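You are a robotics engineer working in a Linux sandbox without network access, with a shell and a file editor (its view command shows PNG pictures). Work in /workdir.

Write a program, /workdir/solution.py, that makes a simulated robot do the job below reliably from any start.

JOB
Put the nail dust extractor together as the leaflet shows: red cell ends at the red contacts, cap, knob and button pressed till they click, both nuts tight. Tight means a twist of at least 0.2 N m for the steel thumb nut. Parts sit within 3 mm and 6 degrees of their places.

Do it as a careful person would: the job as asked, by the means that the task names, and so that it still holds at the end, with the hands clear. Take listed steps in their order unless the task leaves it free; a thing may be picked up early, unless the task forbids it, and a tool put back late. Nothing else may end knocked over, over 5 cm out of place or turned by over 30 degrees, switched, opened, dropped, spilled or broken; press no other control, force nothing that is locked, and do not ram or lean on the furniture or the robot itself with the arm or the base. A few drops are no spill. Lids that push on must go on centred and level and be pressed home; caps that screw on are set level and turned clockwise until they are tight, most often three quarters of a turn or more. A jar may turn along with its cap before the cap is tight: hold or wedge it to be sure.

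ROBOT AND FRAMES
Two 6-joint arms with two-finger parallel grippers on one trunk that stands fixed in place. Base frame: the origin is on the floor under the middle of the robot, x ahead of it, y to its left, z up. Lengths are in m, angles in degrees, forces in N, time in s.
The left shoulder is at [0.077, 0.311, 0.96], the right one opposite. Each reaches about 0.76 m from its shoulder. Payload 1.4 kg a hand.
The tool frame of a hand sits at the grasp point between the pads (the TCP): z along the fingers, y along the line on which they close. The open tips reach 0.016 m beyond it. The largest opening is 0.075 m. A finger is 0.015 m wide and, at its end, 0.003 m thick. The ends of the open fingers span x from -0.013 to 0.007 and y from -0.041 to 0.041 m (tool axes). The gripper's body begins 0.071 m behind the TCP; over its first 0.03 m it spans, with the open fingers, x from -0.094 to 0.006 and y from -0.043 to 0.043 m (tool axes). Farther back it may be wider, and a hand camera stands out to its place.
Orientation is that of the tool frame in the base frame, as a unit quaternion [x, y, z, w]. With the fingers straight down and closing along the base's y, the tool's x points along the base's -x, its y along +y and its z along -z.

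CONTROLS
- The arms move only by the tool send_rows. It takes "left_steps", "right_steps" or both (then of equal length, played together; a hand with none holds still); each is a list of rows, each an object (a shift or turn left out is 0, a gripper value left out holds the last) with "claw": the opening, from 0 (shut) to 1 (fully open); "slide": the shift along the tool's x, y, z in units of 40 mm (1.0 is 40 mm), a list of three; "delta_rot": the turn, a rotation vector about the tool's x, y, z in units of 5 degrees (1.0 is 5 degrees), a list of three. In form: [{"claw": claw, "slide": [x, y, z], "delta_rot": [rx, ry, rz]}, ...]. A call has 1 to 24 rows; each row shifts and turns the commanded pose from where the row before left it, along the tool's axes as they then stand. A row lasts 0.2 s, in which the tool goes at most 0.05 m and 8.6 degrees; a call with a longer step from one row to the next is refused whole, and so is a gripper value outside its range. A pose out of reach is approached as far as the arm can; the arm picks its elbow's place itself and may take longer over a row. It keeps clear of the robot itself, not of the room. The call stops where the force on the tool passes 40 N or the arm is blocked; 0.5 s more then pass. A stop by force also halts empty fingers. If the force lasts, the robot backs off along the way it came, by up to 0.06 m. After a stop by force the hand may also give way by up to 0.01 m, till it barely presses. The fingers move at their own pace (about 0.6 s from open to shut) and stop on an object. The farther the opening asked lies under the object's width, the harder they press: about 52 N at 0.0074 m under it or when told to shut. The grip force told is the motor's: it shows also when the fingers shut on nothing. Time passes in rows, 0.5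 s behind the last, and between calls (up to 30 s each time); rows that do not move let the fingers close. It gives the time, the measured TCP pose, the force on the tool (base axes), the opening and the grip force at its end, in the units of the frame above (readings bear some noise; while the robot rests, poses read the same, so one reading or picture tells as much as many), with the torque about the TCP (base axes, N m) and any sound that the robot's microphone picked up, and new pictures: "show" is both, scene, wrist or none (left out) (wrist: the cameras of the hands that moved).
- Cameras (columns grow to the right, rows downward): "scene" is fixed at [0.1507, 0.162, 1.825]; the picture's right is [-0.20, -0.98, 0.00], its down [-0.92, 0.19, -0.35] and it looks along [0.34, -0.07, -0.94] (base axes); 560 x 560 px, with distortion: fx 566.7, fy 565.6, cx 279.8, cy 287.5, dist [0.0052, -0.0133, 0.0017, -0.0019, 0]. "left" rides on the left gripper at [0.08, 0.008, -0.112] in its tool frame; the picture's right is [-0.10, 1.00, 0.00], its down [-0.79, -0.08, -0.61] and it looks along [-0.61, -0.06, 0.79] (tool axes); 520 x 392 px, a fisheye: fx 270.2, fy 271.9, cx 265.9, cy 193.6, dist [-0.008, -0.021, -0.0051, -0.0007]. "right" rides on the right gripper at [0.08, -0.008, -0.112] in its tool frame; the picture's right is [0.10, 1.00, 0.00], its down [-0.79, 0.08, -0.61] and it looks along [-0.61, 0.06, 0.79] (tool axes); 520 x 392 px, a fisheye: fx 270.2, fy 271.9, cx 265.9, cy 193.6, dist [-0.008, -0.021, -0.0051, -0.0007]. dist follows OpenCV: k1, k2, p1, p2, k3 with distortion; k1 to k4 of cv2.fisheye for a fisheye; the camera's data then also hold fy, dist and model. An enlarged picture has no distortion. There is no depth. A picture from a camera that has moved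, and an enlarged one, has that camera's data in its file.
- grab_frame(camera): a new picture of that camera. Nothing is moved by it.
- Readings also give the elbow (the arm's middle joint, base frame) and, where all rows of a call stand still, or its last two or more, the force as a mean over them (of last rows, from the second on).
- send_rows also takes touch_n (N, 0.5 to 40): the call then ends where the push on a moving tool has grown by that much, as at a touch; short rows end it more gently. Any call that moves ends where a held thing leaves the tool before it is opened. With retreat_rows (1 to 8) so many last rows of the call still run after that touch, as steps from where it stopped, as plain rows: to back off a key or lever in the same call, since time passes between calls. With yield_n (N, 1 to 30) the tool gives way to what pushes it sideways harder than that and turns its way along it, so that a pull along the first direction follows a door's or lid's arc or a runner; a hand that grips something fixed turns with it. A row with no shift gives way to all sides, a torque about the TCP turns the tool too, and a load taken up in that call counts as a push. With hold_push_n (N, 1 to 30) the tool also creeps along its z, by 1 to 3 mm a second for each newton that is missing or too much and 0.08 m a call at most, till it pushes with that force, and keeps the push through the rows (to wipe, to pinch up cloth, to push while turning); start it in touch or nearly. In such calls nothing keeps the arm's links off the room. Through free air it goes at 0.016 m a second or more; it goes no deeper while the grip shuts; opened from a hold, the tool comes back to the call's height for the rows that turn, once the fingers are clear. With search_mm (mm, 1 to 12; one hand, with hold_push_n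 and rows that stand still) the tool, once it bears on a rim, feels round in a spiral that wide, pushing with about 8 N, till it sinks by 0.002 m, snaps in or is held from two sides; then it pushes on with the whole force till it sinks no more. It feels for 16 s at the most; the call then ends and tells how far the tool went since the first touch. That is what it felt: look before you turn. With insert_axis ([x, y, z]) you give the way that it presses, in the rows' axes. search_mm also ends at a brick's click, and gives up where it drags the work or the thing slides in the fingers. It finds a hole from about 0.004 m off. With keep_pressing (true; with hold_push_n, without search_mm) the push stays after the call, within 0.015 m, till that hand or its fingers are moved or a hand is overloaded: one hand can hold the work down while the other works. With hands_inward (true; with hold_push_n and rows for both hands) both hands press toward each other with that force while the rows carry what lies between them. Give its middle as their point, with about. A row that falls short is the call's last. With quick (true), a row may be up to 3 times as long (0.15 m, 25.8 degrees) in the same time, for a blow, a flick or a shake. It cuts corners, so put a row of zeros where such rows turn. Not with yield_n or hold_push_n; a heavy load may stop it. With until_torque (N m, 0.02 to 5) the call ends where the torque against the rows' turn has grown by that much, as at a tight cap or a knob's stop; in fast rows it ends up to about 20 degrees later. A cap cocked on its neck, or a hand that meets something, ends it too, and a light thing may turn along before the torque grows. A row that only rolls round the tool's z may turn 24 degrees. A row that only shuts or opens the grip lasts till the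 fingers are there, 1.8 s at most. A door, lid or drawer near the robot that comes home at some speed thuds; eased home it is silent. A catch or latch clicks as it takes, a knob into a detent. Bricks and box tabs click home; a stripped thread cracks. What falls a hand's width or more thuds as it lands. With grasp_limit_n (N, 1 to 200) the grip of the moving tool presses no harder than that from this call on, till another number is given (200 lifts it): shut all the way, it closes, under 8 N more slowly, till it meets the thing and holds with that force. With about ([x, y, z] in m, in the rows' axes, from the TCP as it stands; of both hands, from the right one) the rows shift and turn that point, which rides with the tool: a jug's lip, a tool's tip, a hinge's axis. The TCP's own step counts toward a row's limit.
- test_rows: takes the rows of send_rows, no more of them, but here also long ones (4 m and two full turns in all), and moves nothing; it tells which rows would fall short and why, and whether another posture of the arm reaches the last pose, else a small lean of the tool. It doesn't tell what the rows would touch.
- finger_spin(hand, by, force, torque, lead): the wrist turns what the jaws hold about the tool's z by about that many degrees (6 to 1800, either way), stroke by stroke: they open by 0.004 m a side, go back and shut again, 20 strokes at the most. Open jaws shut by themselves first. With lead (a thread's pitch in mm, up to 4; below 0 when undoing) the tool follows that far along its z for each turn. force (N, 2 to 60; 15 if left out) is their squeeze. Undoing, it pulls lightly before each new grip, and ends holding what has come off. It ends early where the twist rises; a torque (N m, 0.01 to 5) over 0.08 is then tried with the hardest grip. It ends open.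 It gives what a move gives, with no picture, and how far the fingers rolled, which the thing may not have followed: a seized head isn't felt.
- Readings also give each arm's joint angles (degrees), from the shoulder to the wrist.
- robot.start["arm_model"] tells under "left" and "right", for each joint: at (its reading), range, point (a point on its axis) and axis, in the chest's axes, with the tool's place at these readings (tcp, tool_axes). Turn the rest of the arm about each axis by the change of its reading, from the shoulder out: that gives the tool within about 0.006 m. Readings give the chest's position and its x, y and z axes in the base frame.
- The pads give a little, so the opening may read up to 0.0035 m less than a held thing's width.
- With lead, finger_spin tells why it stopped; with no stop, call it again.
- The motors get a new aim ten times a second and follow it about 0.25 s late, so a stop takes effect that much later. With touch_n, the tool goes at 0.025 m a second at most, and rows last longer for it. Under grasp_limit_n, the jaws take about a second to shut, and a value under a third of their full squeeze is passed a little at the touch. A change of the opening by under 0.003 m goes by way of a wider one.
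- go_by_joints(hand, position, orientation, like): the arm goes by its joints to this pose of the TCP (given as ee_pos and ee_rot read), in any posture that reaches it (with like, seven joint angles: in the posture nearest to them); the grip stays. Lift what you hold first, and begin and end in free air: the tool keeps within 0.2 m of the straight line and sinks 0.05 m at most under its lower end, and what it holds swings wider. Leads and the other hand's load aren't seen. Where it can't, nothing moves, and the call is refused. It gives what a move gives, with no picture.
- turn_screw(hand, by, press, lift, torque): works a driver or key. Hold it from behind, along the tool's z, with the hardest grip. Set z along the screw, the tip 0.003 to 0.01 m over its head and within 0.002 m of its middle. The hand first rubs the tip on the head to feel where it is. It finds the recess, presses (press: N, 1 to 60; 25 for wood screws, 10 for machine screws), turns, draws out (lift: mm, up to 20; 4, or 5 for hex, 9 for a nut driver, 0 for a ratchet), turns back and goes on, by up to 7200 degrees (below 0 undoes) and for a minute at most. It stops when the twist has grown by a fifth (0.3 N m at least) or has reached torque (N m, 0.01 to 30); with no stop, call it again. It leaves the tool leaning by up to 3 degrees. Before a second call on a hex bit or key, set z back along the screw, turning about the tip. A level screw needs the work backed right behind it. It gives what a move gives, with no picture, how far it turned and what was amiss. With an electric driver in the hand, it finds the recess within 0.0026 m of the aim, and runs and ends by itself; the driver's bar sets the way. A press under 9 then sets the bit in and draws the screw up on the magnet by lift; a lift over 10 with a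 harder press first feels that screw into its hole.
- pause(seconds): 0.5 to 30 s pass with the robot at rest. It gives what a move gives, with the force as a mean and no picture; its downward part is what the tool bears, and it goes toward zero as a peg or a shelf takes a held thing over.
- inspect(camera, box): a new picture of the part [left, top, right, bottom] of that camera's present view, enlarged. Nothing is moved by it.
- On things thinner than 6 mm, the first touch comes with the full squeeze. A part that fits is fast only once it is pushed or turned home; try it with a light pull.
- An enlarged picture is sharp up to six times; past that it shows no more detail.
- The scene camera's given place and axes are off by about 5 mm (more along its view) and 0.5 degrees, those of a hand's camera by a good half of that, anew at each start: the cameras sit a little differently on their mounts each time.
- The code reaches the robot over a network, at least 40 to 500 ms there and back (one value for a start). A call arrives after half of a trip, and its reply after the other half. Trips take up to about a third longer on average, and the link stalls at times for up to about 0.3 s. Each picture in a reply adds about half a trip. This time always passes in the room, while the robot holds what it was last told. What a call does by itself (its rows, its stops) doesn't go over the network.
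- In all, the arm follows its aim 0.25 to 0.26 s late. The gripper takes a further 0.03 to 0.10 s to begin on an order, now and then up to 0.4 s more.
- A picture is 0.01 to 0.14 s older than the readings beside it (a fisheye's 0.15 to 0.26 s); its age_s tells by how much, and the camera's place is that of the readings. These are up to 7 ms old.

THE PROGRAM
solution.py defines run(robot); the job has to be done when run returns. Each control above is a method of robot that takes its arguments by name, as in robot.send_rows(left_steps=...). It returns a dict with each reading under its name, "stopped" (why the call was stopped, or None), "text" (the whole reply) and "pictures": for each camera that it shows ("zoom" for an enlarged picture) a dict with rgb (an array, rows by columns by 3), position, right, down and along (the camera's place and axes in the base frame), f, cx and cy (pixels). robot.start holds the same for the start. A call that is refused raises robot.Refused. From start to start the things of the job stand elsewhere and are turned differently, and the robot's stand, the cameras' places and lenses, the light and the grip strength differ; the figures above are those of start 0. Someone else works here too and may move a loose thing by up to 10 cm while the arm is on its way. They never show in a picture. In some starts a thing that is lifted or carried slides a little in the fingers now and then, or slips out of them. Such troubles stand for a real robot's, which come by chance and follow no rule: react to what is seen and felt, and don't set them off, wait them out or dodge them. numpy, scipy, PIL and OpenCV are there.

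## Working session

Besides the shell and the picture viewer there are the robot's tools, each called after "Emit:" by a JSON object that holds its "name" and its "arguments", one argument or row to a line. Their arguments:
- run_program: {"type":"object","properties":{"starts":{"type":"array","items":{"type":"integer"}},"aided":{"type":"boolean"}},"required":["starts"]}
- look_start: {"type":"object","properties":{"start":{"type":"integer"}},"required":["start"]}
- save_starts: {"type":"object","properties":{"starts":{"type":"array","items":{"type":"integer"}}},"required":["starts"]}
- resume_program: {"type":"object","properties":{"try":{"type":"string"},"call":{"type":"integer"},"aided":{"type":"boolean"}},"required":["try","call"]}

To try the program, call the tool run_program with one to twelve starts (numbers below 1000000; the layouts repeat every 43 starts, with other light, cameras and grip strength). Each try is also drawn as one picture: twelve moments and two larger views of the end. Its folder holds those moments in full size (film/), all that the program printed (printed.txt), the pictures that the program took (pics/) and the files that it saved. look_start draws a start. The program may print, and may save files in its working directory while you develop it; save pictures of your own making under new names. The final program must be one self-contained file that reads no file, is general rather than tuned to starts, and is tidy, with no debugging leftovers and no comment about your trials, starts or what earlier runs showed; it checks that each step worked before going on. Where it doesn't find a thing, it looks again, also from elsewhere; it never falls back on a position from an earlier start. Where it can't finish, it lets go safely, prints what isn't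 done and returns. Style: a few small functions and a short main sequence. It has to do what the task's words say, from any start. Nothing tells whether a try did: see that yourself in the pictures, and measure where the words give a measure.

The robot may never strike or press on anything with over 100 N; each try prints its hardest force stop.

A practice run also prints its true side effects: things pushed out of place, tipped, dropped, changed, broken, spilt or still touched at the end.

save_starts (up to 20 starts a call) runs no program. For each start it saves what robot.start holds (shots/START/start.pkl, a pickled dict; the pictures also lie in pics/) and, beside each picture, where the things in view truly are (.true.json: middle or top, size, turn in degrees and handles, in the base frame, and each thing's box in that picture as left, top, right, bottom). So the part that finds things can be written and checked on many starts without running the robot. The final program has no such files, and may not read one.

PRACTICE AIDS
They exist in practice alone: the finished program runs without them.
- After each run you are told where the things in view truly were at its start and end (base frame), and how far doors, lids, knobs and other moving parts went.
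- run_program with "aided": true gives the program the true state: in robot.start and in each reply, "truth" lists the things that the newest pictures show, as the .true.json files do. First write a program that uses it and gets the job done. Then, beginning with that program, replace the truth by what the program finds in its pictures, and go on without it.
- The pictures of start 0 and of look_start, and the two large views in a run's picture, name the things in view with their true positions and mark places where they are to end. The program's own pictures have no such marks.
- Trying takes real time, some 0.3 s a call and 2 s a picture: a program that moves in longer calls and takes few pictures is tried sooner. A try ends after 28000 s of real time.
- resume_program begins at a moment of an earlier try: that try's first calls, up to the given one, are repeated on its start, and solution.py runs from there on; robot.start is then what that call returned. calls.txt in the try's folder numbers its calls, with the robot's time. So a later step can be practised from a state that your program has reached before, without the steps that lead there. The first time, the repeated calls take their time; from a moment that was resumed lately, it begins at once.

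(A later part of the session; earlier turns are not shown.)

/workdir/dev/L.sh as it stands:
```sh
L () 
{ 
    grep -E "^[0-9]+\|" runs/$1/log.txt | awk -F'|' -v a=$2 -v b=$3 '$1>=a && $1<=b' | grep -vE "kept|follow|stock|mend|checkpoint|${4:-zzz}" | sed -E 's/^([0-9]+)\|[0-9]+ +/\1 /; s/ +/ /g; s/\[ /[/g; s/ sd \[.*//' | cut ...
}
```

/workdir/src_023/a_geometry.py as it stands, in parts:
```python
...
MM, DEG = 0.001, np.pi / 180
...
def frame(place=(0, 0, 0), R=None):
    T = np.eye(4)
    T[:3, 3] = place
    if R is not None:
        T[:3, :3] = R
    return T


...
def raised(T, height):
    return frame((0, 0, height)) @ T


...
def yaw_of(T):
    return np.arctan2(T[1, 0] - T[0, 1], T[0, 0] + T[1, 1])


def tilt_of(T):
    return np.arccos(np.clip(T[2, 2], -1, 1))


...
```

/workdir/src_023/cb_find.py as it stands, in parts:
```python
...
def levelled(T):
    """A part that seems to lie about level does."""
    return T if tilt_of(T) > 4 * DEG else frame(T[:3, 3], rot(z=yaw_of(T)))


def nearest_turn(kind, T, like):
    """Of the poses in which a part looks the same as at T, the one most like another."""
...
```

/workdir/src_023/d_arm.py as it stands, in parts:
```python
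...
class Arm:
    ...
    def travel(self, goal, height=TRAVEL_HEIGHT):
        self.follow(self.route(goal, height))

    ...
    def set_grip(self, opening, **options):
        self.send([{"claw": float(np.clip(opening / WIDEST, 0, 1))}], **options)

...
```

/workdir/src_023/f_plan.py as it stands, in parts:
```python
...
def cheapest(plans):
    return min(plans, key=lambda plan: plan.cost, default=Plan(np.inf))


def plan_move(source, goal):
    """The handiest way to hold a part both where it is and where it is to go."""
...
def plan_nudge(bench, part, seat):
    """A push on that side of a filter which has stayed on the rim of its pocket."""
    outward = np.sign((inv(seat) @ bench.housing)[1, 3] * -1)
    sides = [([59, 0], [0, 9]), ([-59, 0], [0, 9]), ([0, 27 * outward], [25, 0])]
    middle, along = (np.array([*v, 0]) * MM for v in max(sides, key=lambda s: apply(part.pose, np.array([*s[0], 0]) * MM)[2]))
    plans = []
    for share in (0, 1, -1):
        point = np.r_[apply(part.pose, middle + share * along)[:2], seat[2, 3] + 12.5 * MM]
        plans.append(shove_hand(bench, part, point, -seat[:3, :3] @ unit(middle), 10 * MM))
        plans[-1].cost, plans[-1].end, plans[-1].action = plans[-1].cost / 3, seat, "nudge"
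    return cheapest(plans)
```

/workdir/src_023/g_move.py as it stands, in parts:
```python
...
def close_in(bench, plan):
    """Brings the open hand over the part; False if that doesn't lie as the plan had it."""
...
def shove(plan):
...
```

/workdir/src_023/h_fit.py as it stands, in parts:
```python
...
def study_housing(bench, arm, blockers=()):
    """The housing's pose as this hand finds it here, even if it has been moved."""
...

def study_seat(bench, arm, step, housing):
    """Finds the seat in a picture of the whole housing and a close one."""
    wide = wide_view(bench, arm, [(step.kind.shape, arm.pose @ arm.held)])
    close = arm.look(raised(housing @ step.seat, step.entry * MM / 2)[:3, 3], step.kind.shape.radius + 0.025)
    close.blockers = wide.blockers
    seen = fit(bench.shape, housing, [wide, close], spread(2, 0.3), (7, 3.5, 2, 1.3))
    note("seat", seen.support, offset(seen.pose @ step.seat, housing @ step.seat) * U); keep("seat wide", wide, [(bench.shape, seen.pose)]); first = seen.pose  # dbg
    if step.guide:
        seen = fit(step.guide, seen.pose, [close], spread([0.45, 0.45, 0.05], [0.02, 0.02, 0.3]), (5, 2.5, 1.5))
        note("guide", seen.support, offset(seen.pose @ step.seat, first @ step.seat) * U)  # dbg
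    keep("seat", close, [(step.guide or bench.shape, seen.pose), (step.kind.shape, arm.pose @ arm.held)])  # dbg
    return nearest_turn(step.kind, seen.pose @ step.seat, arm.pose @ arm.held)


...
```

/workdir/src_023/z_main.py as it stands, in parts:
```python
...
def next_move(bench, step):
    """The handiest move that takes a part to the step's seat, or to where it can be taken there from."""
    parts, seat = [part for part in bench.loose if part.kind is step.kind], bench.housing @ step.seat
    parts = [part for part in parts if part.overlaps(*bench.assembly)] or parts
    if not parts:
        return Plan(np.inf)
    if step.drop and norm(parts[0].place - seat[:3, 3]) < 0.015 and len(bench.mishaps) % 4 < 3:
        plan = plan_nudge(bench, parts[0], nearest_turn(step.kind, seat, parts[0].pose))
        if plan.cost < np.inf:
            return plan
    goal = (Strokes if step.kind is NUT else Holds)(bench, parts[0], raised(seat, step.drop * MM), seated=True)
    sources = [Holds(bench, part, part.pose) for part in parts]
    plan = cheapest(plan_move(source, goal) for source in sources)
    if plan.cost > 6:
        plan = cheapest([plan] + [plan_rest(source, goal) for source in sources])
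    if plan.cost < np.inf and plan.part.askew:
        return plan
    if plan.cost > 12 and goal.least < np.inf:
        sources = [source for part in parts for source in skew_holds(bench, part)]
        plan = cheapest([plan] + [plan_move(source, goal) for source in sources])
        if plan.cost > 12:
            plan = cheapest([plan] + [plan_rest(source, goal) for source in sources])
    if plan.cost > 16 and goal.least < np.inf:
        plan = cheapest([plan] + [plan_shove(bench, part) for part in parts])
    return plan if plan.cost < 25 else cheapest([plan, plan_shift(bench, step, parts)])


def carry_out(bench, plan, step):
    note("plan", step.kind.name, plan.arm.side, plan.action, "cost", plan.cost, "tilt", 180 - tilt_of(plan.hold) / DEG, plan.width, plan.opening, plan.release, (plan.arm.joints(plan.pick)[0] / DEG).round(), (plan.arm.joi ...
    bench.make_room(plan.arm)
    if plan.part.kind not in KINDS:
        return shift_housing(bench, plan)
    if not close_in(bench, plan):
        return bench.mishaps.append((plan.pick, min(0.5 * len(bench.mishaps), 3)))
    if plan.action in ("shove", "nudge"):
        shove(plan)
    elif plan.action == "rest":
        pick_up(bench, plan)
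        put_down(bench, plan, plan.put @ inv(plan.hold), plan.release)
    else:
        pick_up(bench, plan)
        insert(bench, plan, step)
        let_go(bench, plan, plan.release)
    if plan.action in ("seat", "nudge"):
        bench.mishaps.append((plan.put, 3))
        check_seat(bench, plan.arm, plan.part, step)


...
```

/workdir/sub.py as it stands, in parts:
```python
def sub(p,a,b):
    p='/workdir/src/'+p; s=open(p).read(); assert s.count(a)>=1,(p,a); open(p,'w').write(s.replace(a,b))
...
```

View /tmp/m.png

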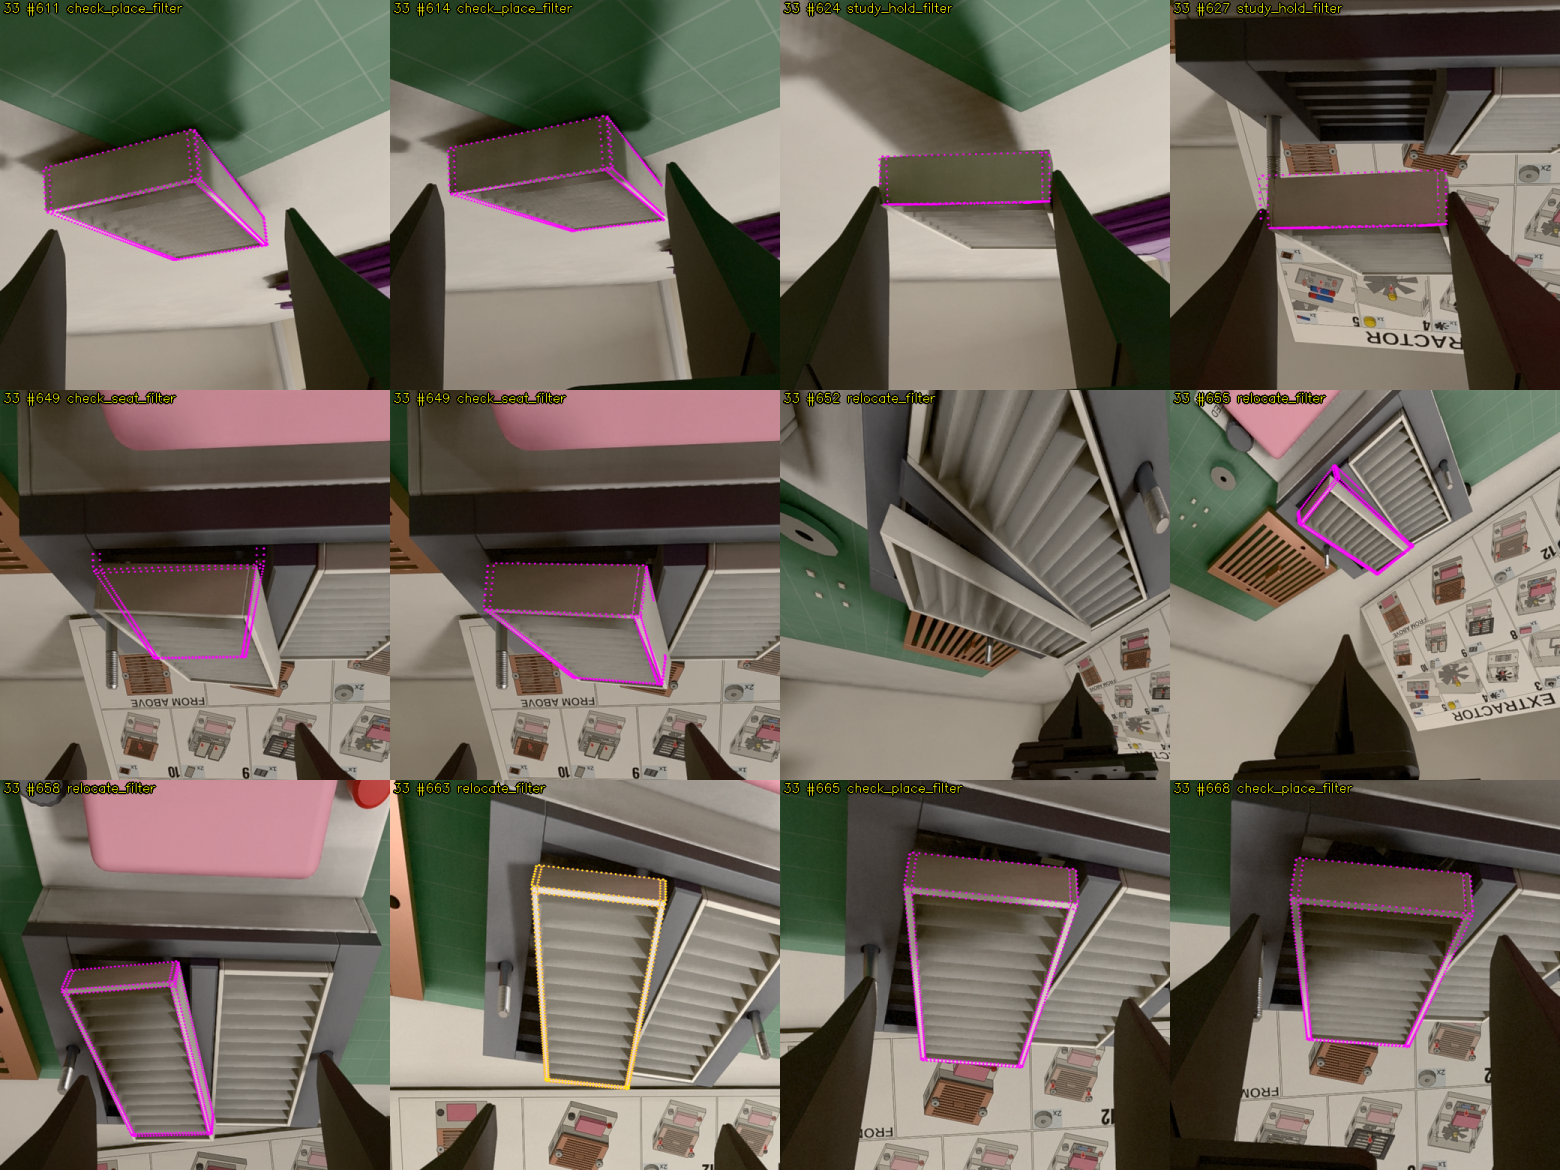

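```bash
cd /workdir; cat > /tmp/e.py <<'E'
from sub import sub, cut
sub('cb_find.py', '''    """A part that seems to lie about level does."""
    return T if tilt_of(T) > 4 * DEG else''', '''    """A part that seems to lie about level does, unless it is up on the frame."""
    return T if tilt_of(T) > 4 * DEG or T[2, 3] > 0.8 else''')
sub('z_main.py', """    if step.drop and norm(parts[0].place - seat[:3, 3]) < 0.015 and len(bench.mishaps) % 4 < 3:
        plan = plan_nudge(bench, parts[0], nearest_turn(step.kind, seat, parts[0].pose))
        if plan.cost < np.inf:
            return plan
""", "")
sub('z_main.py', """    plan = cheapest(plan_move(source, goal) for source in sources)
    if plan.cost > 6:
""", """    plan = cheapest(plan_move(source, goal) for source in sources)
    if step.drop and norm(parts[0].place - seat[:3, 3]) < 0.02:
        plan = cheapest([plan, plan_nudge(bench, parts[0], nearest_turn(step.kind, seat, parts[0].pose))])
        if plan.cost < np.inf:
            return plan
    if plan.cost > 6:
""")
sub('f_plan.py', """    plans = []
    for share in (0, 1, -1):
""", """    plans, doubt = [], len(bench.mishaps) + abs(yaw_of(inv(seat) @ part.pose)) / DEG - 2
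    for share in (0, 1, -1):
""")
sub('f_plan.py', """plans[-1].cost / 3, seat, "nudge\"""", """plans[-1].cost / 3 + doubt, seat, "nudge\"""")
sub('z_main.py', """    if not close_in(bench, plan):
        return bench.mishaps.append((plan.pick, min(0.5 * len(bench.mishaps), 3)))
    if plan.action in ("shove", "nudge"):
        shove(plan)
""", """    if plan.action == "nudge":
        nudge(bench, plan)
    elif not close_in(bench, plan):
        return bench.mishaps.append((plan.pick, min(0.5 * len(bench.mishaps), 3)))
    elif plan.action == "shove":
        shove(plan)
""")
sub('h_fit.py', """def study_seat(""", """def nudge(bench, plan):
    arm, place = plan.arm, inv(bench.housing) @ plan.part.pose
    arm.set_grip(0)
    arm.travel(raised(plan.pick, 0.06))
    plan.part.pose = study_housing(bench, arm, [(plan.part.kind.shape, plan.part.pose)]) @ place
    shove(plan)


def study_seat(""")
E
PYTHONPATH=. python /tmp/e.py; . dev/L.sh; W=190 L 025_start33 828 940 "sink" | head -50; grep -E "stock" runs/025_start33/log.txt | sed -E 's/np.float64//g' | cut -c1-420; grep -E "^841\|" runs/025_start33/log.txt | cut -c1-400; cd dev; python at.py 3 520 025_start33:834-850:'relocate|check_place'
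```

```text
828 at [0.9 1.35 0.36 -0.05 -0.08 0.07]
833 TRUTH rubber washer (0.557, 0.094, 0.832) 171.00 0 
833 housing left 0.59 [-1.89 1.6 -0.32 0.16 0.17 -0.06]
834 check_seat washer 0.68 [0.05 0.96 0.11 -0.01 -0.01 -0. ] shown 0.52
834 check_seat washer 0.72 [-1.37 0.85 2.07 -0.29 -0.44 -0. ] shown 0.57
834 rise 2.74 0.68 0.72
834 ===== washer
834 plan washer left shove cost 10.50 tilt 20.00 0 0 0 [-16. 57. 65. 31. -0. 43.] [-20. 61. 57. 35. 1. 47.]
836 housing left 0.36 [-2. 4.48 -0.78 0.25 -0.01 -0.34]
836 housing left 0.44 [-49.54 4.55 -0.07 -0.01 0.02 -0.41]
841 left STOP stopped in row 24 (left hand): the arm was blocked (hand on something outside); the commanded pose is now the measured one
841 TROUBLE the left arm was stopped: stopped in row 24 (left hand): the arm was blocked (hand on something outside); the commanded pose is now the measured one
849 TRUTH extractor housing (0.513, 0.019, 0.798) -90.00 0 
849 TRUTH fan motor (0.558, 0.019, 0.775) 0.00 0 
849 TRUTH fan wheel (0.558, 0.02, 0.781) -158.00 0 
849 TRUTH wrist rest (0.435, 0.019, 0.793) -90.00 0 
849 TRUTH pleated filter (0.558, -0.016, 0.816) 90.00 0 
849 TRUTH copper grille (0.557, 0.018, 0.828) -90.00 0 
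849 TRUTH rubber washer (0.557, 0.093, 0.832) 171.00 0 
849 TRUTH yellow fan cap (0.558, 0.019, 0.796) 76.00 0 
877 mat refined [-2.69 1.73 0. -0. -0. 0.86]
901 mat refined [-0.59 0.25 0. 0. -0. 0.06]
933 mat refined [0.9 -0.19 0. 0. -0. -0.13]
933 GIVEN UP no washer is found within reach
937 DONE 1818.00
54|51 stock [('frame', [571.0, 253.0, 746.0], (0.65)), ('grille', [586.0, -176.0, 747.0], (0.71)), ('filter', [665.0, 445.0, 745.0], (0.69)), ('filter', [604.0, -400.0, 746.0], (0.54)), ('wrist rest', [508.0, -395.0, 745.0], (0.61)), ('fan', [408.0, 364.0, 746.0], (0.7)), ('motor', [420.0, 521.0, 746.0], (0.65)), ('cell', [461.0, -183.0, 747.0], (0.65)), ('cell', [404.0, -207.0, 746.0], (0.63)), ('cap', [464.0, 197.0
877|154 stock [('washer', [654.0, 128.0, 745.0], (0.67)), ('nut', [454.0, -97.0, 744.0], (0.74)), ('nut', [354.0, -23.0, 745.0], (0.64))]
901|162 stock [('washer', [654.0, 128.0, 745.0], (0.67)), ('nut', [453.0, -97.0, 745.0], (0.72)), ('nut', [353.0, -22.0, 744.0], (0.66))]
933|171 stock [('washer', [654.0, 128.0, 745.0], (0.67)), ('nut', [453.0, -97.0, 744.0], (0.74)), ('nut', [354.0, -24.0, 744.0], (0.69))]
841|145 left STOP stopped in row 24 (left hand): the arm was blocked (hand on something outside); the commanded pose is now the measured one
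841|145 TROUBLE the left arm was stopped: stopped in row 24 (left hand): the arm was blocked (hand on something outside); the commanded pose is now the measured one
0Traceback (most recent call last):
  File "/workdir/dev/at.py", line 11, in <module>
    print(len(ims)); mont(ims[:24],int(sys.argv[1]),'/tmp/m.png',int(sys.argv[2]) or None)
                     ~~~~^^^^^^^^^^^^^^^^^^^^^^^^^^^^^^^^^^^^^^^^^^^^^^^^^^^^^^^^^^^^^^^^^
  File "/workdir/dev/mont.py", line 5, in mont
    H=max(i.shape[0] for i in ims);W=max(i.shape[1] for i in ims)
ValueError: max() iterable argument is empty
```

View /tmp/m.png

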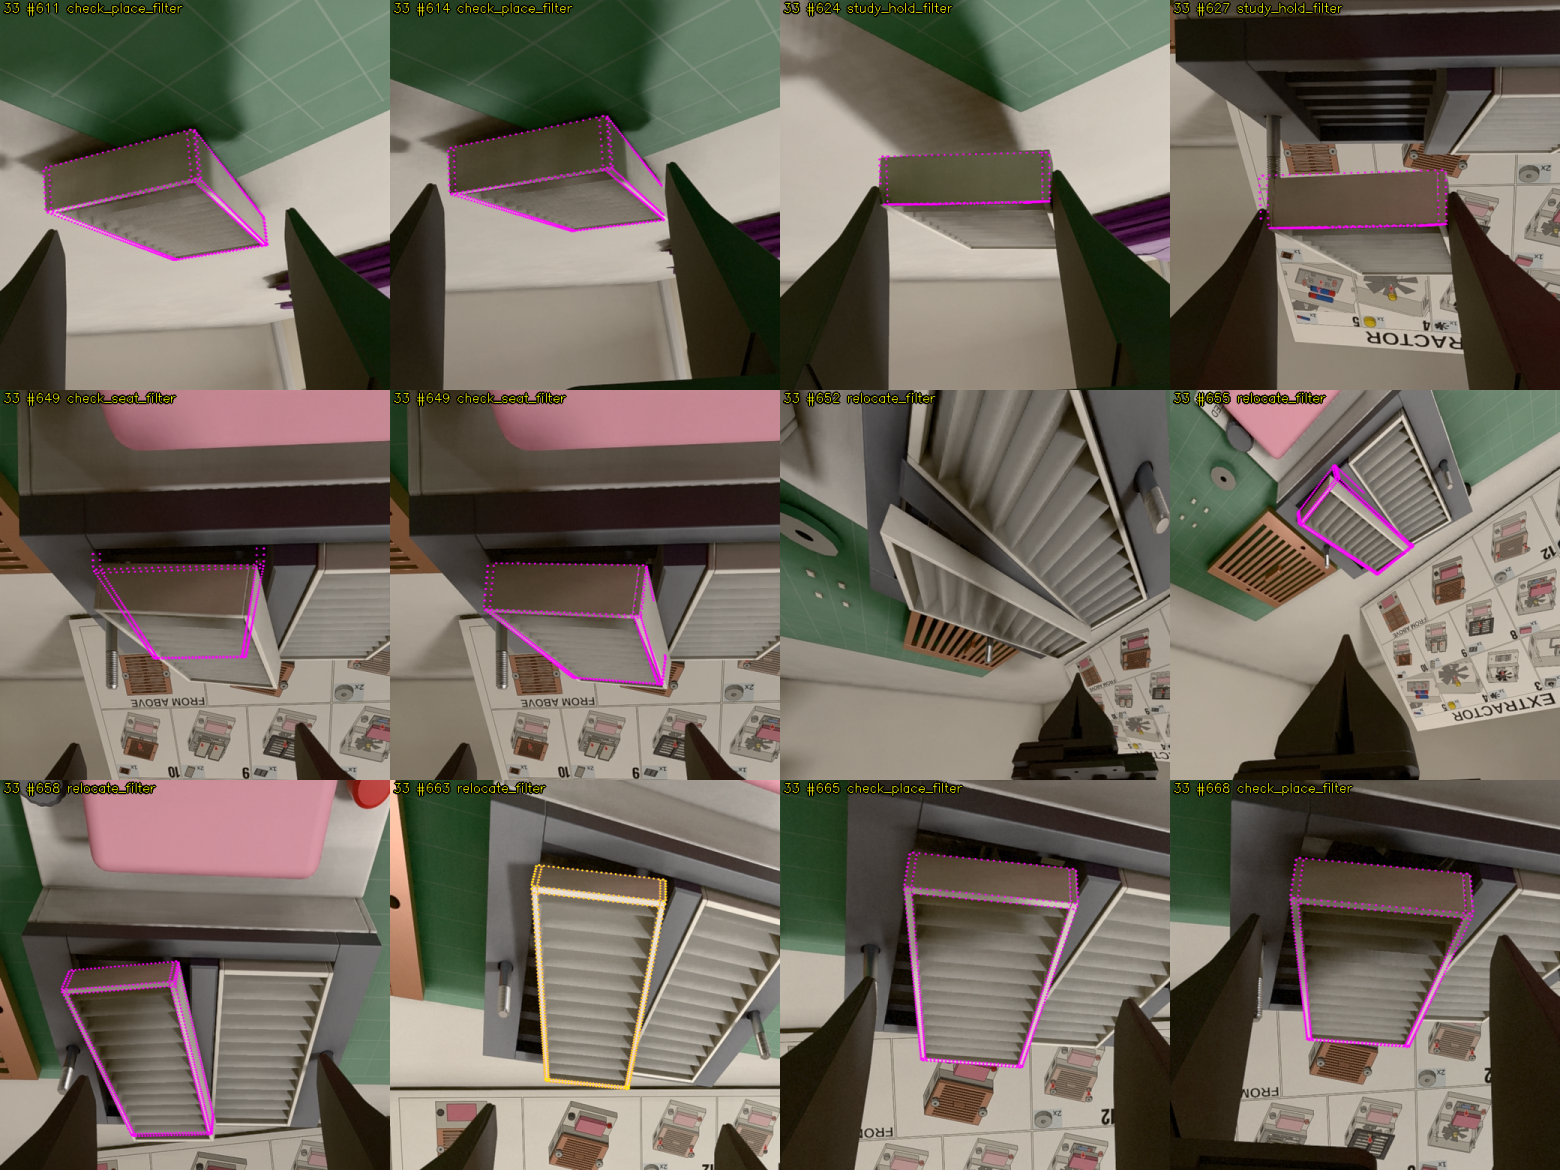

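```bash
cd /workdir; . dev/L.sh; echo 42; W=150 L 025_start42 728 835 "sink|TRUTH [^re]" | head -50; grep -E "stock" runs/025_start42/log.txt | sed -E 's/np.float64//g' | grep -oE "^[0-9]+|\('(washer|nut)[^)]*\)" | tr '\n' ' '; echo; echo 41;  W=150 L 025_start41 738 790 "sink|TRUTH [^re]" | head -40
```

```text
42
729 mat refined [-0.15 -11.19 0. 0. 0. 0.1 ]
729 plan washer left rest cost 8.44 tilt 60.00 19 43 43 [-15. 46. 113. 53. -3. 5.] [-34. 24. 133. -12. 7. -1.]
736 lost washer
767 mat refined [-0.04 -0.96 0. 0. -0. -0.05]
767 plan washer right shove cost 12.44 tilt 10.00 0 0 0 [15. 60. 59. 50. -1. -46.] [20. 64. 51. 53. -1. -50.]
769 housing right 0.58 [-0.41 -0.73 -0.76 -0.07 -0.14 0.05]
779 settled [-0.47 0.34 1.57 -0.06 -0.05 -0.09]
780 drive 3 12 [-0.04 0. 0.21 -0.34 0.21 -0.12] [-0.22 -31.77 2.2 ]
781 drive 6 12 [0.52 -0.1 0.84 -1.48 1.2 -0.26] [1.27 -30.81 2.25]
782 drive 9 12 [1.6 0.24 0.87 -2.83 2.98 -0.9 ] [0.92 -29.94 2.6 ]
783 drive 12 12 [3.12 0.72 0.89 -4.99 5.67 -1.92] [0.48 -28.77 3.13]
784 drive 12 12 [1.89 0.58 1.25 -2.42 5.8 -0.47] [9.18 18.9 1.87]
785 drive 12 12 [0.83 0.41 1.58 0.06 5.48 0.86] [8.65 18.27 1.67]
786 drive 12 12 [0. 0.17 1.91 0.71 4.12 1.86] [-1.02 15.5 0.77]
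787 drive 12 12 [-0.62 -0.1 1.65 0.21 2.43 1.88] [-10.13 10.17 -3.19]
788 drive 12 12 [-0.99 -0.35 1.37 -0.39 0.89 1.88] [-9.33 6.98 -3.26]
789 drive 12 12 [-1.03 -0.63 1.15 -1. 0.4 1.73] [-6.24 -0.01 -4.06]
794 TRUTH extractor housing (0.455, -0.001, 0.798) -79.00 0 
794 TRUTH rubber washer (0.484, 0.081, 0.832) -40.00 0 
794 housing right 0.60 [3.42 6.34 -0.31 0.03 -0.03 2.54]
794 plan washer right seat cost 5.10 tilt 45.00 19 35 24 [17. 62. 66. 18. 22. 17.] [29. 30. 107. -4. -3. -2.]
797 mat adjusted [3. 0.02]
797 relocated washer 0.83 [0.42 -2.19 2.98 -1.16 -10.6 -0.05] z 747.05 tilt 0.27
797 plan washer right seat cost 4.95 tilt 40.00 19 35 24 [15. 68. 52. 36. 32. 52.] [29. 32. 101. 5. -3. -2.]
800 mat adjusted [2. 0.02]
800 relocated washer 0.83 [1.08 0.22 0.01 0.25 0.03 -0. ] z 747.06 tilt 0.25
802 check_place washer 0.77 [-0.97 -0.17 -0.62 0.07 -0.19 -0. ] shown 1.00
805 check_place washer 0.76 [0.25 -0.88 0.12 0.1 -0.23 -0. ] shown 1.00
809 settled [-0.93 0.08 0.47 -0.49 -0.01 -0.16]
810 closed 17.70 19
812 TRUTH rubber washer (0.603, -0.087, 0.779) -15.00 0 
812 study_hold washer 0.70 [0.39 0.69 -0.54 0.03 -0.25 -0. ] shown 0.80
815 TRUTH rubber washer (0.513, -0.063, 0.876) -62.00 0 
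815 study_hold washer 0.51 [0.23 0.73 0.69 -6.28 16.65 -0.15] shown 0.80
815 TROUBLE the washer does not sit well in the fingers
820 TRUTH rubber washer (0.602, -0.088, 0.773) -15.00 1 
820 study_hold washer 0.72 [-0.22 -0.71 0.25 0.01 -0.05 0. ] shown 0.80
825 put down [-1.09 0.67 -0.95 0.07 0.19 0.13]
828 plan washer right seat cost 5.21 tilt 40.00 19 35 24 [15. 68. 52. 35. 32. 52.] [23. 35. 95. 13. 19. 26.]
831 TRUTH rubber washer (0.603, -0.088, 0.75) -15.00 0 
831 mat adjusted [-1. -0.01]
831 relocated washer 0.83 [0.81 -0.79 1.11 0.23 -0.15 -0. ] z 746.71 tilt 0.27
833 check_place washer 0.76 [-0.71 -0.76 -0.89 0.12 -0.12 0. ] shown 1.00
54 ('washer', [262.0, 345.0, 745.0], (0.74) ('nut', [396.0, -160.0, 743.0], (0.76) ('nut', [255.0, -149.0, 743.0], (0.71) 705 ('washer', [599.0, -82.0, 744.0], (0.72) ('nut', [394.0, -163.0, 745.0], (0.78) ('nut', [256.0, -152.0, 745.0], (0.69) 729 ('washer', [220.0, 248.0, 754.0], (0.5) ('nut', [394.0, -161.0, 743.0], (0.76) ('nut', [252.0, -150.0, 743.0], (0.71) 767 ('washer', [597.0, -82.0, 744.0], (0.68) ('nut', [395.0, -163.0, 745.0], (0.78) ('nut', [256.0, -152.0, 745.0], (0.69) 
41
738 check_seat washer 0.71 [-0.45 0.33 0.07 -0. -0.01 -0. ] shown 0.50
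738 check_seat washer 0.75 [-0.7 0.85 2.21 0.05 -0.11 -0. ] shown 0.54
738 rise 2.49 0.71 0.75
738 ===== washer
738 plan washer right seat cost 9.92 tilt 5.00 19 29 24 [42. 19. 141. 25. 2. -41.] [25. 48. 67. 70. 0. -9.]
742 relocated washer 0.79 [-0.21 4.3 1.1 1.29 0.1 -0.01] z 744.84 tilt 0.64
744 check_place washer 0.00 [0. 0. 0. 0. 0. 0.] shown 0.00
747 check_place washer 0.00 [0. 0. 0. 0. 0. 0.] shown 0.00
750 settled [-0.79 -0.65 0.22 -0.06 -0.08 -0.24]
751 closed 0.00 19
751 TROUBLE the fingers have missed the washer
755 plan washer right seat cost 13.07 tilt 5.00 19 29 24 [42. 18. 141. 24. 3. -41.] [25. 48. 67. 70. 0. -9.]
758 relocated washer 0.79 [0.15 -0.16 0.87 0.42 1.35 -0. ] z 745.71 tilt 1.41
761 check_place washer 0.00 [0. 0. 0. 0. 0. 0.] shown 0.00
764 check_place washer 0.00 [0. 0. 0. 0. 0. 0.] shown 0.00
767 settled [-0.65 0.47 0.38 0.42 -0.43 0. ]
768 closed 0.00 19
768 TROUBLE the fingers have missed the washer
772 plan washer right seat cost 16.03 tilt 5.00 19 29 24 [42. 18. 141. 24. 3. -41.] [25. 48. 67. 70. 0. -9.]
775 relocated washer 0.77 [-0.1 0.45 -0.16 0.33 1.14 0. ] z 745.55 tilt 1.19
778 check_place washer 0.00 [0. 0. 0. 0. 0. 0.] shown 0.00
781 check_place washer 0.00 [0. 0. 0. 0. 0. 0.] shown 0.00
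783 settled [-0.04 1.04 1.32 0.1 -0.2 -0.13]
784 closed 0.00 19
784 TROUBLE the fingers have missed the washer
788 plan washer right seat cost 19.06 tilt 5.00 19 29 24 [43. 18. 141. 24. 3. -41.] [25. 48. 67. 70. 0. -9.]
```

```bash
cd /workdir; . dev/L.sh; W=130 L 025_start41 838 905 "sink|TRUTH [^re]" | head -44; echo 74; W=130 L 025_start74 594 735 "sink|TRUTH [^re]|push|guide|seat 0|at \[|housing (left|right)" | head -64
```

```text
838 closed 0.00 19
838 TROUBLE the fingers have missed the washer
842 plan washer right shove cost 19.74 tilt 10.00 0 0 0 [22. 29. 114. 27. 0. -21.] [28. 32. 109. 29. -1. -27.]
844 housing right 0.60 [0.71 -1.78 -1.13 -0.26 0.06 -0.08]
848 settled [1.05 0.05 0.85 0.1 0.04 0.31]
849 drive 3 12 [-0.02 0.01 -0.09 -0.25 0.17 0. ] [-1.17 -32.71 0.37]
850 drive 6 12 [0.59 0.26 -0.21 -1.41 1.31 -0.72] [-1.32 -32.06 1.26]
851 drive 9 12 [1.51 0.48 0.05 -4.2 4.38 -1.88] [-1.83 -32.75 2.13]
852 drive 12 12 [3.03 1.23 -0.41 -7.23 7.97 -3.66] [-3.38 -31.18 2.68]
853 drive 12 12 [4.37 1.76 -0.48 -10.67 11.48 -5.27] [-3.71 -29.38 2.77]
854 drive 12 12 [2.56 1.63 -0.48 -9.71 9.24 -3.07] [-8.16 23.28 0.64]
855 drive 12 12 [1.22 1.31 -0.5 -8.7 6.1 -1. ] [-8.2 22.53 -0.29]
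856 drive 12 12 [0.14 0.73 -0.51 -7.19 3.08 0.47] [-5.34 20.67 -2.3 ]
857 drive 12 12 [-0.53 0.1 -0.44 -4.65 0.94 1.08] [3.24 17.25 -2.86]
858 drive 12 12 [-0.63 -0.54 -0.07 -2.04 0.28 1.3 ] [11.07 9.6 -2.38]
862 TRUTH extractor housing (0.369, -0.002, 0.798) -92.00 0 
862 TRUTH rubber washer (0.416, 0.071, 0.832) 18.00 0 
862 housing right 0.66 [-3.55 11.87 0.79 0.08 0.07 -1.32]
862 plan washer right rest cost 11.85 tilt 25.00 19 43 43 [35. 34. 125. 42. 13. -31.] [1. 48. 98. 60. -1. 1.]
865 relocated washer 0.78 [-0.21 -0.4 -0.08 0.34 1.23 -0. ] z 745.82 tilt 1.28
868 check_place washer 0.72 [-3.67 0.28 -4.32 0.46 0.12 0. ] shown 1.00
871 check_place washer 0.00 [0. 0. 0. 0. 0. 0.] shown 0.00
877 settled [-0.09 1.29 1.66 0.18 -0.26 -0.02]
878 closed 16.20 19
880 TRUTH rubber washer (0.191, -0.139, 0.774) -21.00 1 
880 study_hold washer 0.68 [-1.65 -0.28 -1.23 -1.57 0.87 -0. ] shown 0.67
882 TRUTH rubber washer (0.315, -0.298, 0.776) -22.00 1 
882 study_hold washer 0.63 [-0.14 -0.09 0.85 -0.24 -0.18 0. ] shown 0.65
887 put down [-3.29 0.65 -2.75 0.16 0.63 0.19]
890 plan washer right seat cost 1.22 tilt 5.00 19 43 24 [2. 22. 133. 21. 0. 14.] [33. 42. 76. 58. -1. -3.]
893 TRUTH rubber washer (0.316, -0.299, 0.75) -21.00 0 
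893 relocated washer 0.81 [0.76 -1.71 2.39 -0.83 0.23 0. ] z 745.64 tilt 0.86
895 check_place washer 0.69 [-1.01 1.11 -1.57 -0.56 0.32 0. ] shown 1.00
898 check_place washer 0.56 [-0.23 0.5 -0.91 0.02 0.42 -0. ] shown 1.00
900 settled [0.49 0.54 0.75 0.05 0.29 -0.08]
901 closed 17.40 19
903 TRUTH rubber washer (0.316, -0.298, 0.779) -21.00 0 
903 study_hold washer 0.53 [-0.29 -0.25 -0.44 -1.08 0.45 -0. ] shown 0.67
905 TRUTH rubber washer (0.413, -0.077, 0.878) -7.00 1 
905 study_hold washer 0.49 [0.05 -0.02 0.06 -0.59 -1.6 0. ] shown 0.69
74
594 check_seat grille 0.72 [-0.72 -0.38 -0.02 0.03 -0.01 0.27] shown 0.41
594 check_seat grille 0.74 [-0.07 0. -0.01 0.29 -0.3 0.02] shown 0.39
594 rise 0.81 0.72 0.74
594 ===== washer
594 plan washer left seat cost 8.51 tilt 10.00 19 43 24 [-21. 16. 149. 19. -15. 18.] [-43. 55. 55. 73. 6. -46.]
599 mat adjusted [-3. -0.11]
599 relocated washer 0.69 [2.18 -1.93 0.4 8.75 0.98 -0.33] z 746.40 tilt 2.48
599 plan washer left seat cost 7.53 tilt 10.00 19 43 24 [-29. 17. 146. 23. -6. 28.] [-43. 55. 55. 73. 6. -46.]
602 relocated washer 0.75 [0.05 0.21 0.64 -1.3 2.2 -0. ] z 747.05 tilt 2.55
604 check_place washer 0.00 [0. 0. 0. 0. 0. 0.] shown 0.00
607 check_place washer 0.00 [0. 0. 0. 0. 0. 0.] shown 0.00
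613 settled [-1.54 0.11 -0.39 0.09 0.34 0.3 ]
614 closed 0.00 19
614 TROUBLE the fingers have missed the washer
618 plan washer left seat cost 10.29 tilt 10.00 19 43 24 [-29. 17. 146. 23. -6. 28.] [-43. 55. 55. 73. 6. -46.]
621 relocated washer 0.77 [-0.03 -0.28 0.84 -1.18 2.45 0. ] z 747.89 tilt 2.72
623 check_place washer 0.00 [0. 0. 0. 0. 0. 0.] shown 0.00
626 check_place washer 0.00 [0. 0. 0. 0. 0. 0.] shown 0.00
634 settled [0.57 -1.14 0.17 -0.51 -0.05 0.14]
635 closed 0.00 19
635 TROUBLE the fingers have missed the washer
639 plan washer left rest cost 10.33 tilt 30.00 19 43 43 [-24. 35. 129. 41. -13. 20.] [-15. 54. 90. 64. -1. -1.]
642 relocated washer 0.75 [0.32 0.5 0.29 -1. 2.71 0. ] z 748.18 tilt 2.89
644 check_place washer 0.69 [-3. -2.14 -6.3 0.25 -0.82 -0. ] shown 1.00
647 check_place washer 0.73 [-0.78 -0.82 -0.45 0.15 -0.02 0. ] shown 1.00
653 settled [-0.8 0.07 -1.25 -0.45 0.35 0.74]
654 closed 17.40 19
656 TRUTH rubber washer (0.198, 0.191, 0.772) 169.00 1 
656 study_hold washer 0.74 [-0.04 0.04 0.11 -0.78 -0.16 -0. ] shown 0.67
658 TRUTH rubber washer (0.33, 0.229, 0.777) 156.00 0 
658 study_hold washer 0.75 [-0.05 -0.02 0.67 -0.38 0.2 0. ] shown 0.67
663 put down [1.63 -0.44 -1.01 -0.03 -0.41 -0.63]
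666 plan washer left seat cost 1.21 tilt 5.00 19 43 24 [-14. 24. 130. 18. -2. -2.] [-36. 45. 71. 56. -1. 6.]
669 TRUTH rubber washer (0.334, 0.232, 0.75) 158.00 0 
669 relocated washer 0.78 [1.04 2.58 1.09 0.62 0.07 0. ] z 746.08 tilt 0.63
671 check_place washer 0.72 [-1.22 -1.18 -0.71 0.57 0.21 -0. ] shown 1.00
674 check_place washer 0.70 [-0.12 -0.7 -0.64 0.68 0.13 0. ] shown 1.00
677 settled [-0.62 -0.44 0.14 -0.57 -0.04 0.19]
678 closed 17.70 19
680 TRUTH rubber washer (0.335, 0.232, 0.779) 158.00 0 
680 study_hold washer 0.53 [-0.09 0.15 0.16 0.48 0.32 0. ] shown 0.78
682 TRUTH rubber washer (0.422, 0.046, 0.878) 145.00 0 
682 study_hold washer 0.62 [-0.33 0.22 0.53 0.13 -0.03 -0. ] shown 0.78
685 TRUTH rubber washer (0.421, 0.043, 0.859) 145.00 1 
686 TRUTH rubber washer (0.421, 0.043, 0.86) 145.00 1 
699 TRUTH rubber washer (0.419, 0.045, 0.832) 145.00 0 
700 check_seat washer 0.69 [-0.33 0.26 0.06 -0. -0.01 -0. ] shown 0.50
700 check_seat washer 0.75 [-0.81 0.55 1.86 -0.05 -0.22 -0. ] shown 0.54
700 rise 2.15 0.69 0.75
700 ===== washer
700 plan washer right shove cost 18.13 tilt 0.00 0 0 0 [60. 44. 90. 46. 2. -2.] [55. 49. 82. 50. 2. 3.]
708 settled [0.43 -0.23 0.45 0.08 -0.52 0.11]
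709 drive 3 12 [-0.04 0.02 0.3 -0.63 -0.88 -0.09] [-34.56 -0.07 2.22]
710 drive 6 12 [-0.56 0.24 0.07 -1.47 -2.44 0.46] [-32.56 0.15 2.03]
711 drive 9 12 [-1.39 0.39 -0.24 -3.14 -5.22 1.05] [-30.87 0.05 2.06]
712 drive 12 12 [-2.51 0.32 -0.45 -5.82 -9.11 1.79] [-28.96 -0.14 1.96]
713 drive 12 12 [-3.54 0.1 -0.44 -8.58 -12. 2.55] [-27.57 -0.06 1.73]
714 drive 12 12 [-4.2 -0.13 -0.24 -11.07 -12. 3. ] [-22.21 -0.14 1.81]
715 drive 12 12 [-3.65 -0.39 0.49 -11.94 -12. 2.97] [-1.11 0.93 1.59]
719 TRUTH extractor housing (0.396, -0.038, 0.798) -94.00 0 
719 TRUTH rubber washer (0.446, 0.033, 0.832) 140.00 0 
719 plan washer right seat cost 10.01 tilt 5.00 19 43 24 [60. 38. 109. 35. 9. -62.] [29. 52. 61. 73. -0. 26.]
722 mat adjusted [-1. -0.04]
722 relocated washer 0.67 [-1.56 -3.07 0.49 -0.9 0.39 0.04] z 744.15 tilt 2.55
```

```bash
cd /workdir; . dev/L.sh; W=140 L 025_start74 722 740 "sink|TRUTH [^s]|push|guide|seat 0|at \[|housing (left|right)" | head -14; echo ...; W=140 L 025_start74 840 1000 "sink|TRUTH [^se]|push|guide|seat 0|at \[" | head -70; grep -E "stock" runs/025_start74/log.txt | sed -E 's/np.float64//g' | grep -oE "^[0-9]+|\('(washer|nut)[^)]*\)" | tr '\n' ' '
```

```text
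722 mat adjusted [-1. -0.04]
722 relocated washer 0.67 [-1.56 -3.07 0.49 -0.9 0.39 0.04] z 744.15 tilt 2.55
724 check_place washer 0.00 [0. 0. 0. 0. 0. 0.] shown 0.00
727 check_place washer 0.00 [0. 0. 0. 0. 0. 0.] shown 0.00
729 settled [0.78 0.38 0.57 0.19 -0.37 0.22]
730 closed 17.70 19
735 study_hold washer 0.57 [-0.53 -1.09 -0.56 -0.22 0. -0. ] shown 0.78
...
840 twist 180 26 False [2.34 -0.11 0.32 0.66 -0.72 -179.15] M [0.12, 0.1, -0.08] [-0.11, -0.11, 0.11] F [6.6, -7.4, 3.4] 25.20
844 ===== nut
844 plan nut right shove cost 14.95 tilt 10.00 0 0 0 [21. 33. 109. 29. 3. -24.] [27. 37. 103. 31. 2. -29.]
848 TRUTH extractor housing (0.396, -0.037, 0.798) -94.00 0 
848 TRUTH steel thumb nut (0.446, 0.033, 0.847) 129.00 0 
848 housing right 0.57 [0.57 -1.03 -0.64 -0.1 -0.06 -0.09]
853 settled [-0.66 0.37 0.02 -0.26 -0.11 0.28]
854 drive 3 12 [0.11 0.31 -0.12 -0.4 0.54 0.01] [-2.69 -34.48 1.68]
855 drive 6 12 [0.74 0.68 0.01 -2.48 2.14 -0.03] [-4.04 -34.08 2.85]
856 drive 9 12 [1.87 1.31 -0.11 -5.4 4.82 -0.27] [-4.26 -33.41 3.59]
857 drive 12 12 [3.37 2.01 -0.18 -9.64 8.7 -0.39] [-5.05 -32.43 4.42]
858 drive 12 12 [4.75 2.66 -0.19 -12. 12. -0.41] [-4.99 -30.4 4.23]
859 drive 12 12 [6.01 3.3 -0.21 -12. 12. -0.42] [-5.48 -28.86 4.13]
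860 right STOP stopped in row 3 (right hand): the force on the tool passed its limit at 40 N (the readings are from after the stop); the com
860 TROUBLE the right arm was stopped: stopped in row 3 (right hand): the force on the tool passed its limit at 40 N (the readings are from 
864 plan nut right seat cost 9.08 tilt 5.00 25.50 41.50 41.50 [52. 32. 119. 31. 7. -54.] [26. 57. 50. 79. 4. -31.]
867 TRUTH extractor housing (0.397, -0.036, 0.798) -94.00 0 
867 TRUTH speed knob (0.314, -0.1, 0.781) 56.00 0 
867 TRUTH steel thumb nut (0.446, 0.035, 0.847) 130.00 0 
867 mat adjusted [-1. -0.04]
867 relocated nut 0.65 [-2.12 -0.34 1.28 -0.88 -0.71 -0.03] z 744.64 tilt 1.42
869 check_place nut 0.00 [0. 0. 0. 0. 0. 0.] shown 0.00
872 check_place nut 0.00 [0. 0. 0. 0. 0. 0.] shown 0.00
876 TROUBLE the hand does not get to its place
880 plan nut right seat cost 11.21 tilt 5.00 25.50 49.50 41.50 [53. 33. 117. 34. 6. -55.] [26. 57. 50. 79. 4. -31.]
883 TRUTH extractor housing (0.397, -0.036, 0.798) -93.00 0 
883 TRUTH speed knob (0.315, -0.1, 0.781) 56.00 0 
883 mat adjusted [-1. -0.04]
883 relocated nut 0.65 [-0.77 -0.7 0.03 -0.16 -0.16 0. ] z 744.68 tilt 0.23
885 check_place nut 0.00 [0. 0. 0. 0. 0. 0.] shown 0.00
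888 check_place nut 0.00 [0. 0. 0. 0. 0. 0.] shown 0.00
893 TROUBLE the hand does not get to its place
897 plan nut right rest cost 13.26 tilt 20.00 25.50 49.50 49.50 [43. 29. 131. 21. 22. -90.] [12. 45. 101. 55. 1. 1.]
900 relocated nut 0.71 [-0.81 1.58 -1.14 -0.86 1.9 0. ] z 743.54 tilt 2.08
902 check_place nut 0.68 [1.07 -0.65 -1.39 -0.45 1.75 -0. ] shown 1.00
905 check_place nut 0.66 [-1.61 0.84 -1.17 0.1 0.59 0. ] shown 1.00
906 TROUBLE the hand is far from its place
910 plan nut right rest cost 18.25 tilt 25.00 25.50 35.50 49.50 [41. 32. 131. 19. 27. -88.] [12. 50. 95. 62. 1. 1.]
913 mat adjusted [1. 0.04]
913 relocated nut 0.72 [1.37 -1.15 2.05 -1.63 1.72 0. ] z 743.03 tilt 2.37
915 check_place nut 0.61 [-0.41 1.05 -0.61 -0.47 1.18 0. ] shown 1.00
918 check_place nut 0.61 [-2.32 -0.97 -2.93 0.26 0.86 0. ] shown 1.00
919 TROUBLE the hand is far from its place
923 plan nut right shove cost 22.29 tilt 10.00 0 0 0 [56. 58. 64. 49. 2. 2.] [54. 49. 80. 42. 2. 4.]
926 TRUTH extractor housing (0.397, -0.035, 0.798) -94.00 0 
926 TRUTH speed knob (0.315, -0.099, 0.781) 56.00 0 
926 TRUTH steel thumb nut (0.447, 0.036, 0.847) 129.00 0 
926 housing right 0.57 [-1.02 -33.92 0.12 0.01 0.05 0.1 ]
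944 settled [0.46 -0.6 0.06 -0.37 -0.2 0.01]
945 drive 3 12 [-0.06 -0.02 0.03 0.41 -0.22 0.14] [1.99 33.77 -0.01]
946 drive 6 12 [-0.18 -0.02 -0.01 2.4 -1.54 0.23] [2.35 32.4 0.05]
947 drive 9 12 [-0.74 -0.3 0.52 5.02 -2.88 0.52] [2.2 30.03 0.48]
948 drive 12 12 [-0.72 0.69 0.66 6.78 -4.37 0.64] [4.23 14.29 9.66]
949 drive 12 12 [-0.7 1.62 0.81 8.45 -5.8 0.71] [4.17 13.78 9.32]
950 drive 12 12 [-0.68 2.54 0.95 10.03 -7.07 0.77] [4.27 12.97 9.12]
951 drive 12 12 [-0.75 3.39 1.09 11.61 -7.96 0.82] [4.5 12.32 8.37]
952 drive 12 12 [-0.83 4.21 1.24 12. -8.62 0.81] [5.11 11.79 8.26]
953 right STOP stopped in row 3 (right hand): the arm was blocked (hand on something outside); the commanded pose is now the measured one
953 TROUBLE the right arm was stopped: stopped in row 3 (right hand): the arm was blocked (hand on something outside); the commanded pose is
957 plan nut right seat cost 16.43 tilt 5.00 25.50 49.50 41.50 [54. 33. 118. 32. 6. -56.] [21. 56. 51. 77. 6. -48.]
961 TRUTH extractor housing (0.397, -0.042, 0.798) -91.00 0 
961 TRUTH speed knob (0.317, -0.109, 0.781) 59.00 0 
961 TRUTH steel thumb nut (0.443, 0.031, 0.847) 132.00 0 
961 relocated nut 0.67 [2.68 -0.66 3.72 -0.1 0.87 -0. ] z 743.21 tilt 0.88
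963 check_place nut 0.00 [0. 0. 0. 0. 0. 0.] shown 0.00
966 check_place nut 0.00 [0. 0. 0. 0. 0. 0.] shown 0.00
970 TROUBLE the hand does not get to its place
974 plan nut right seat cost 11.30 tilt 5.00 25.50 41.50 41.50 [57. 36. 111. 38. 4. -29.] [21. 56. 51. 77. 6. -48.]
977 relocated nut 0.68 [0.35 0.08 1.09 -0.29 0.13 -0. ] z 744.30 tilt 0.32
979 check_place nut 0.00 [0. 0. 0. 0. 0. 0.] shown 0.00
60 ('washer', [176.0, 199.0, 746.0], (0.66) ('washer', [174.0, 29.0, 744.0], (0.64) ('nut', [310.0, -178.0, 745.0], (0.77) ('nut', [195.0, -29.0, 743.0], (0.63) 
```

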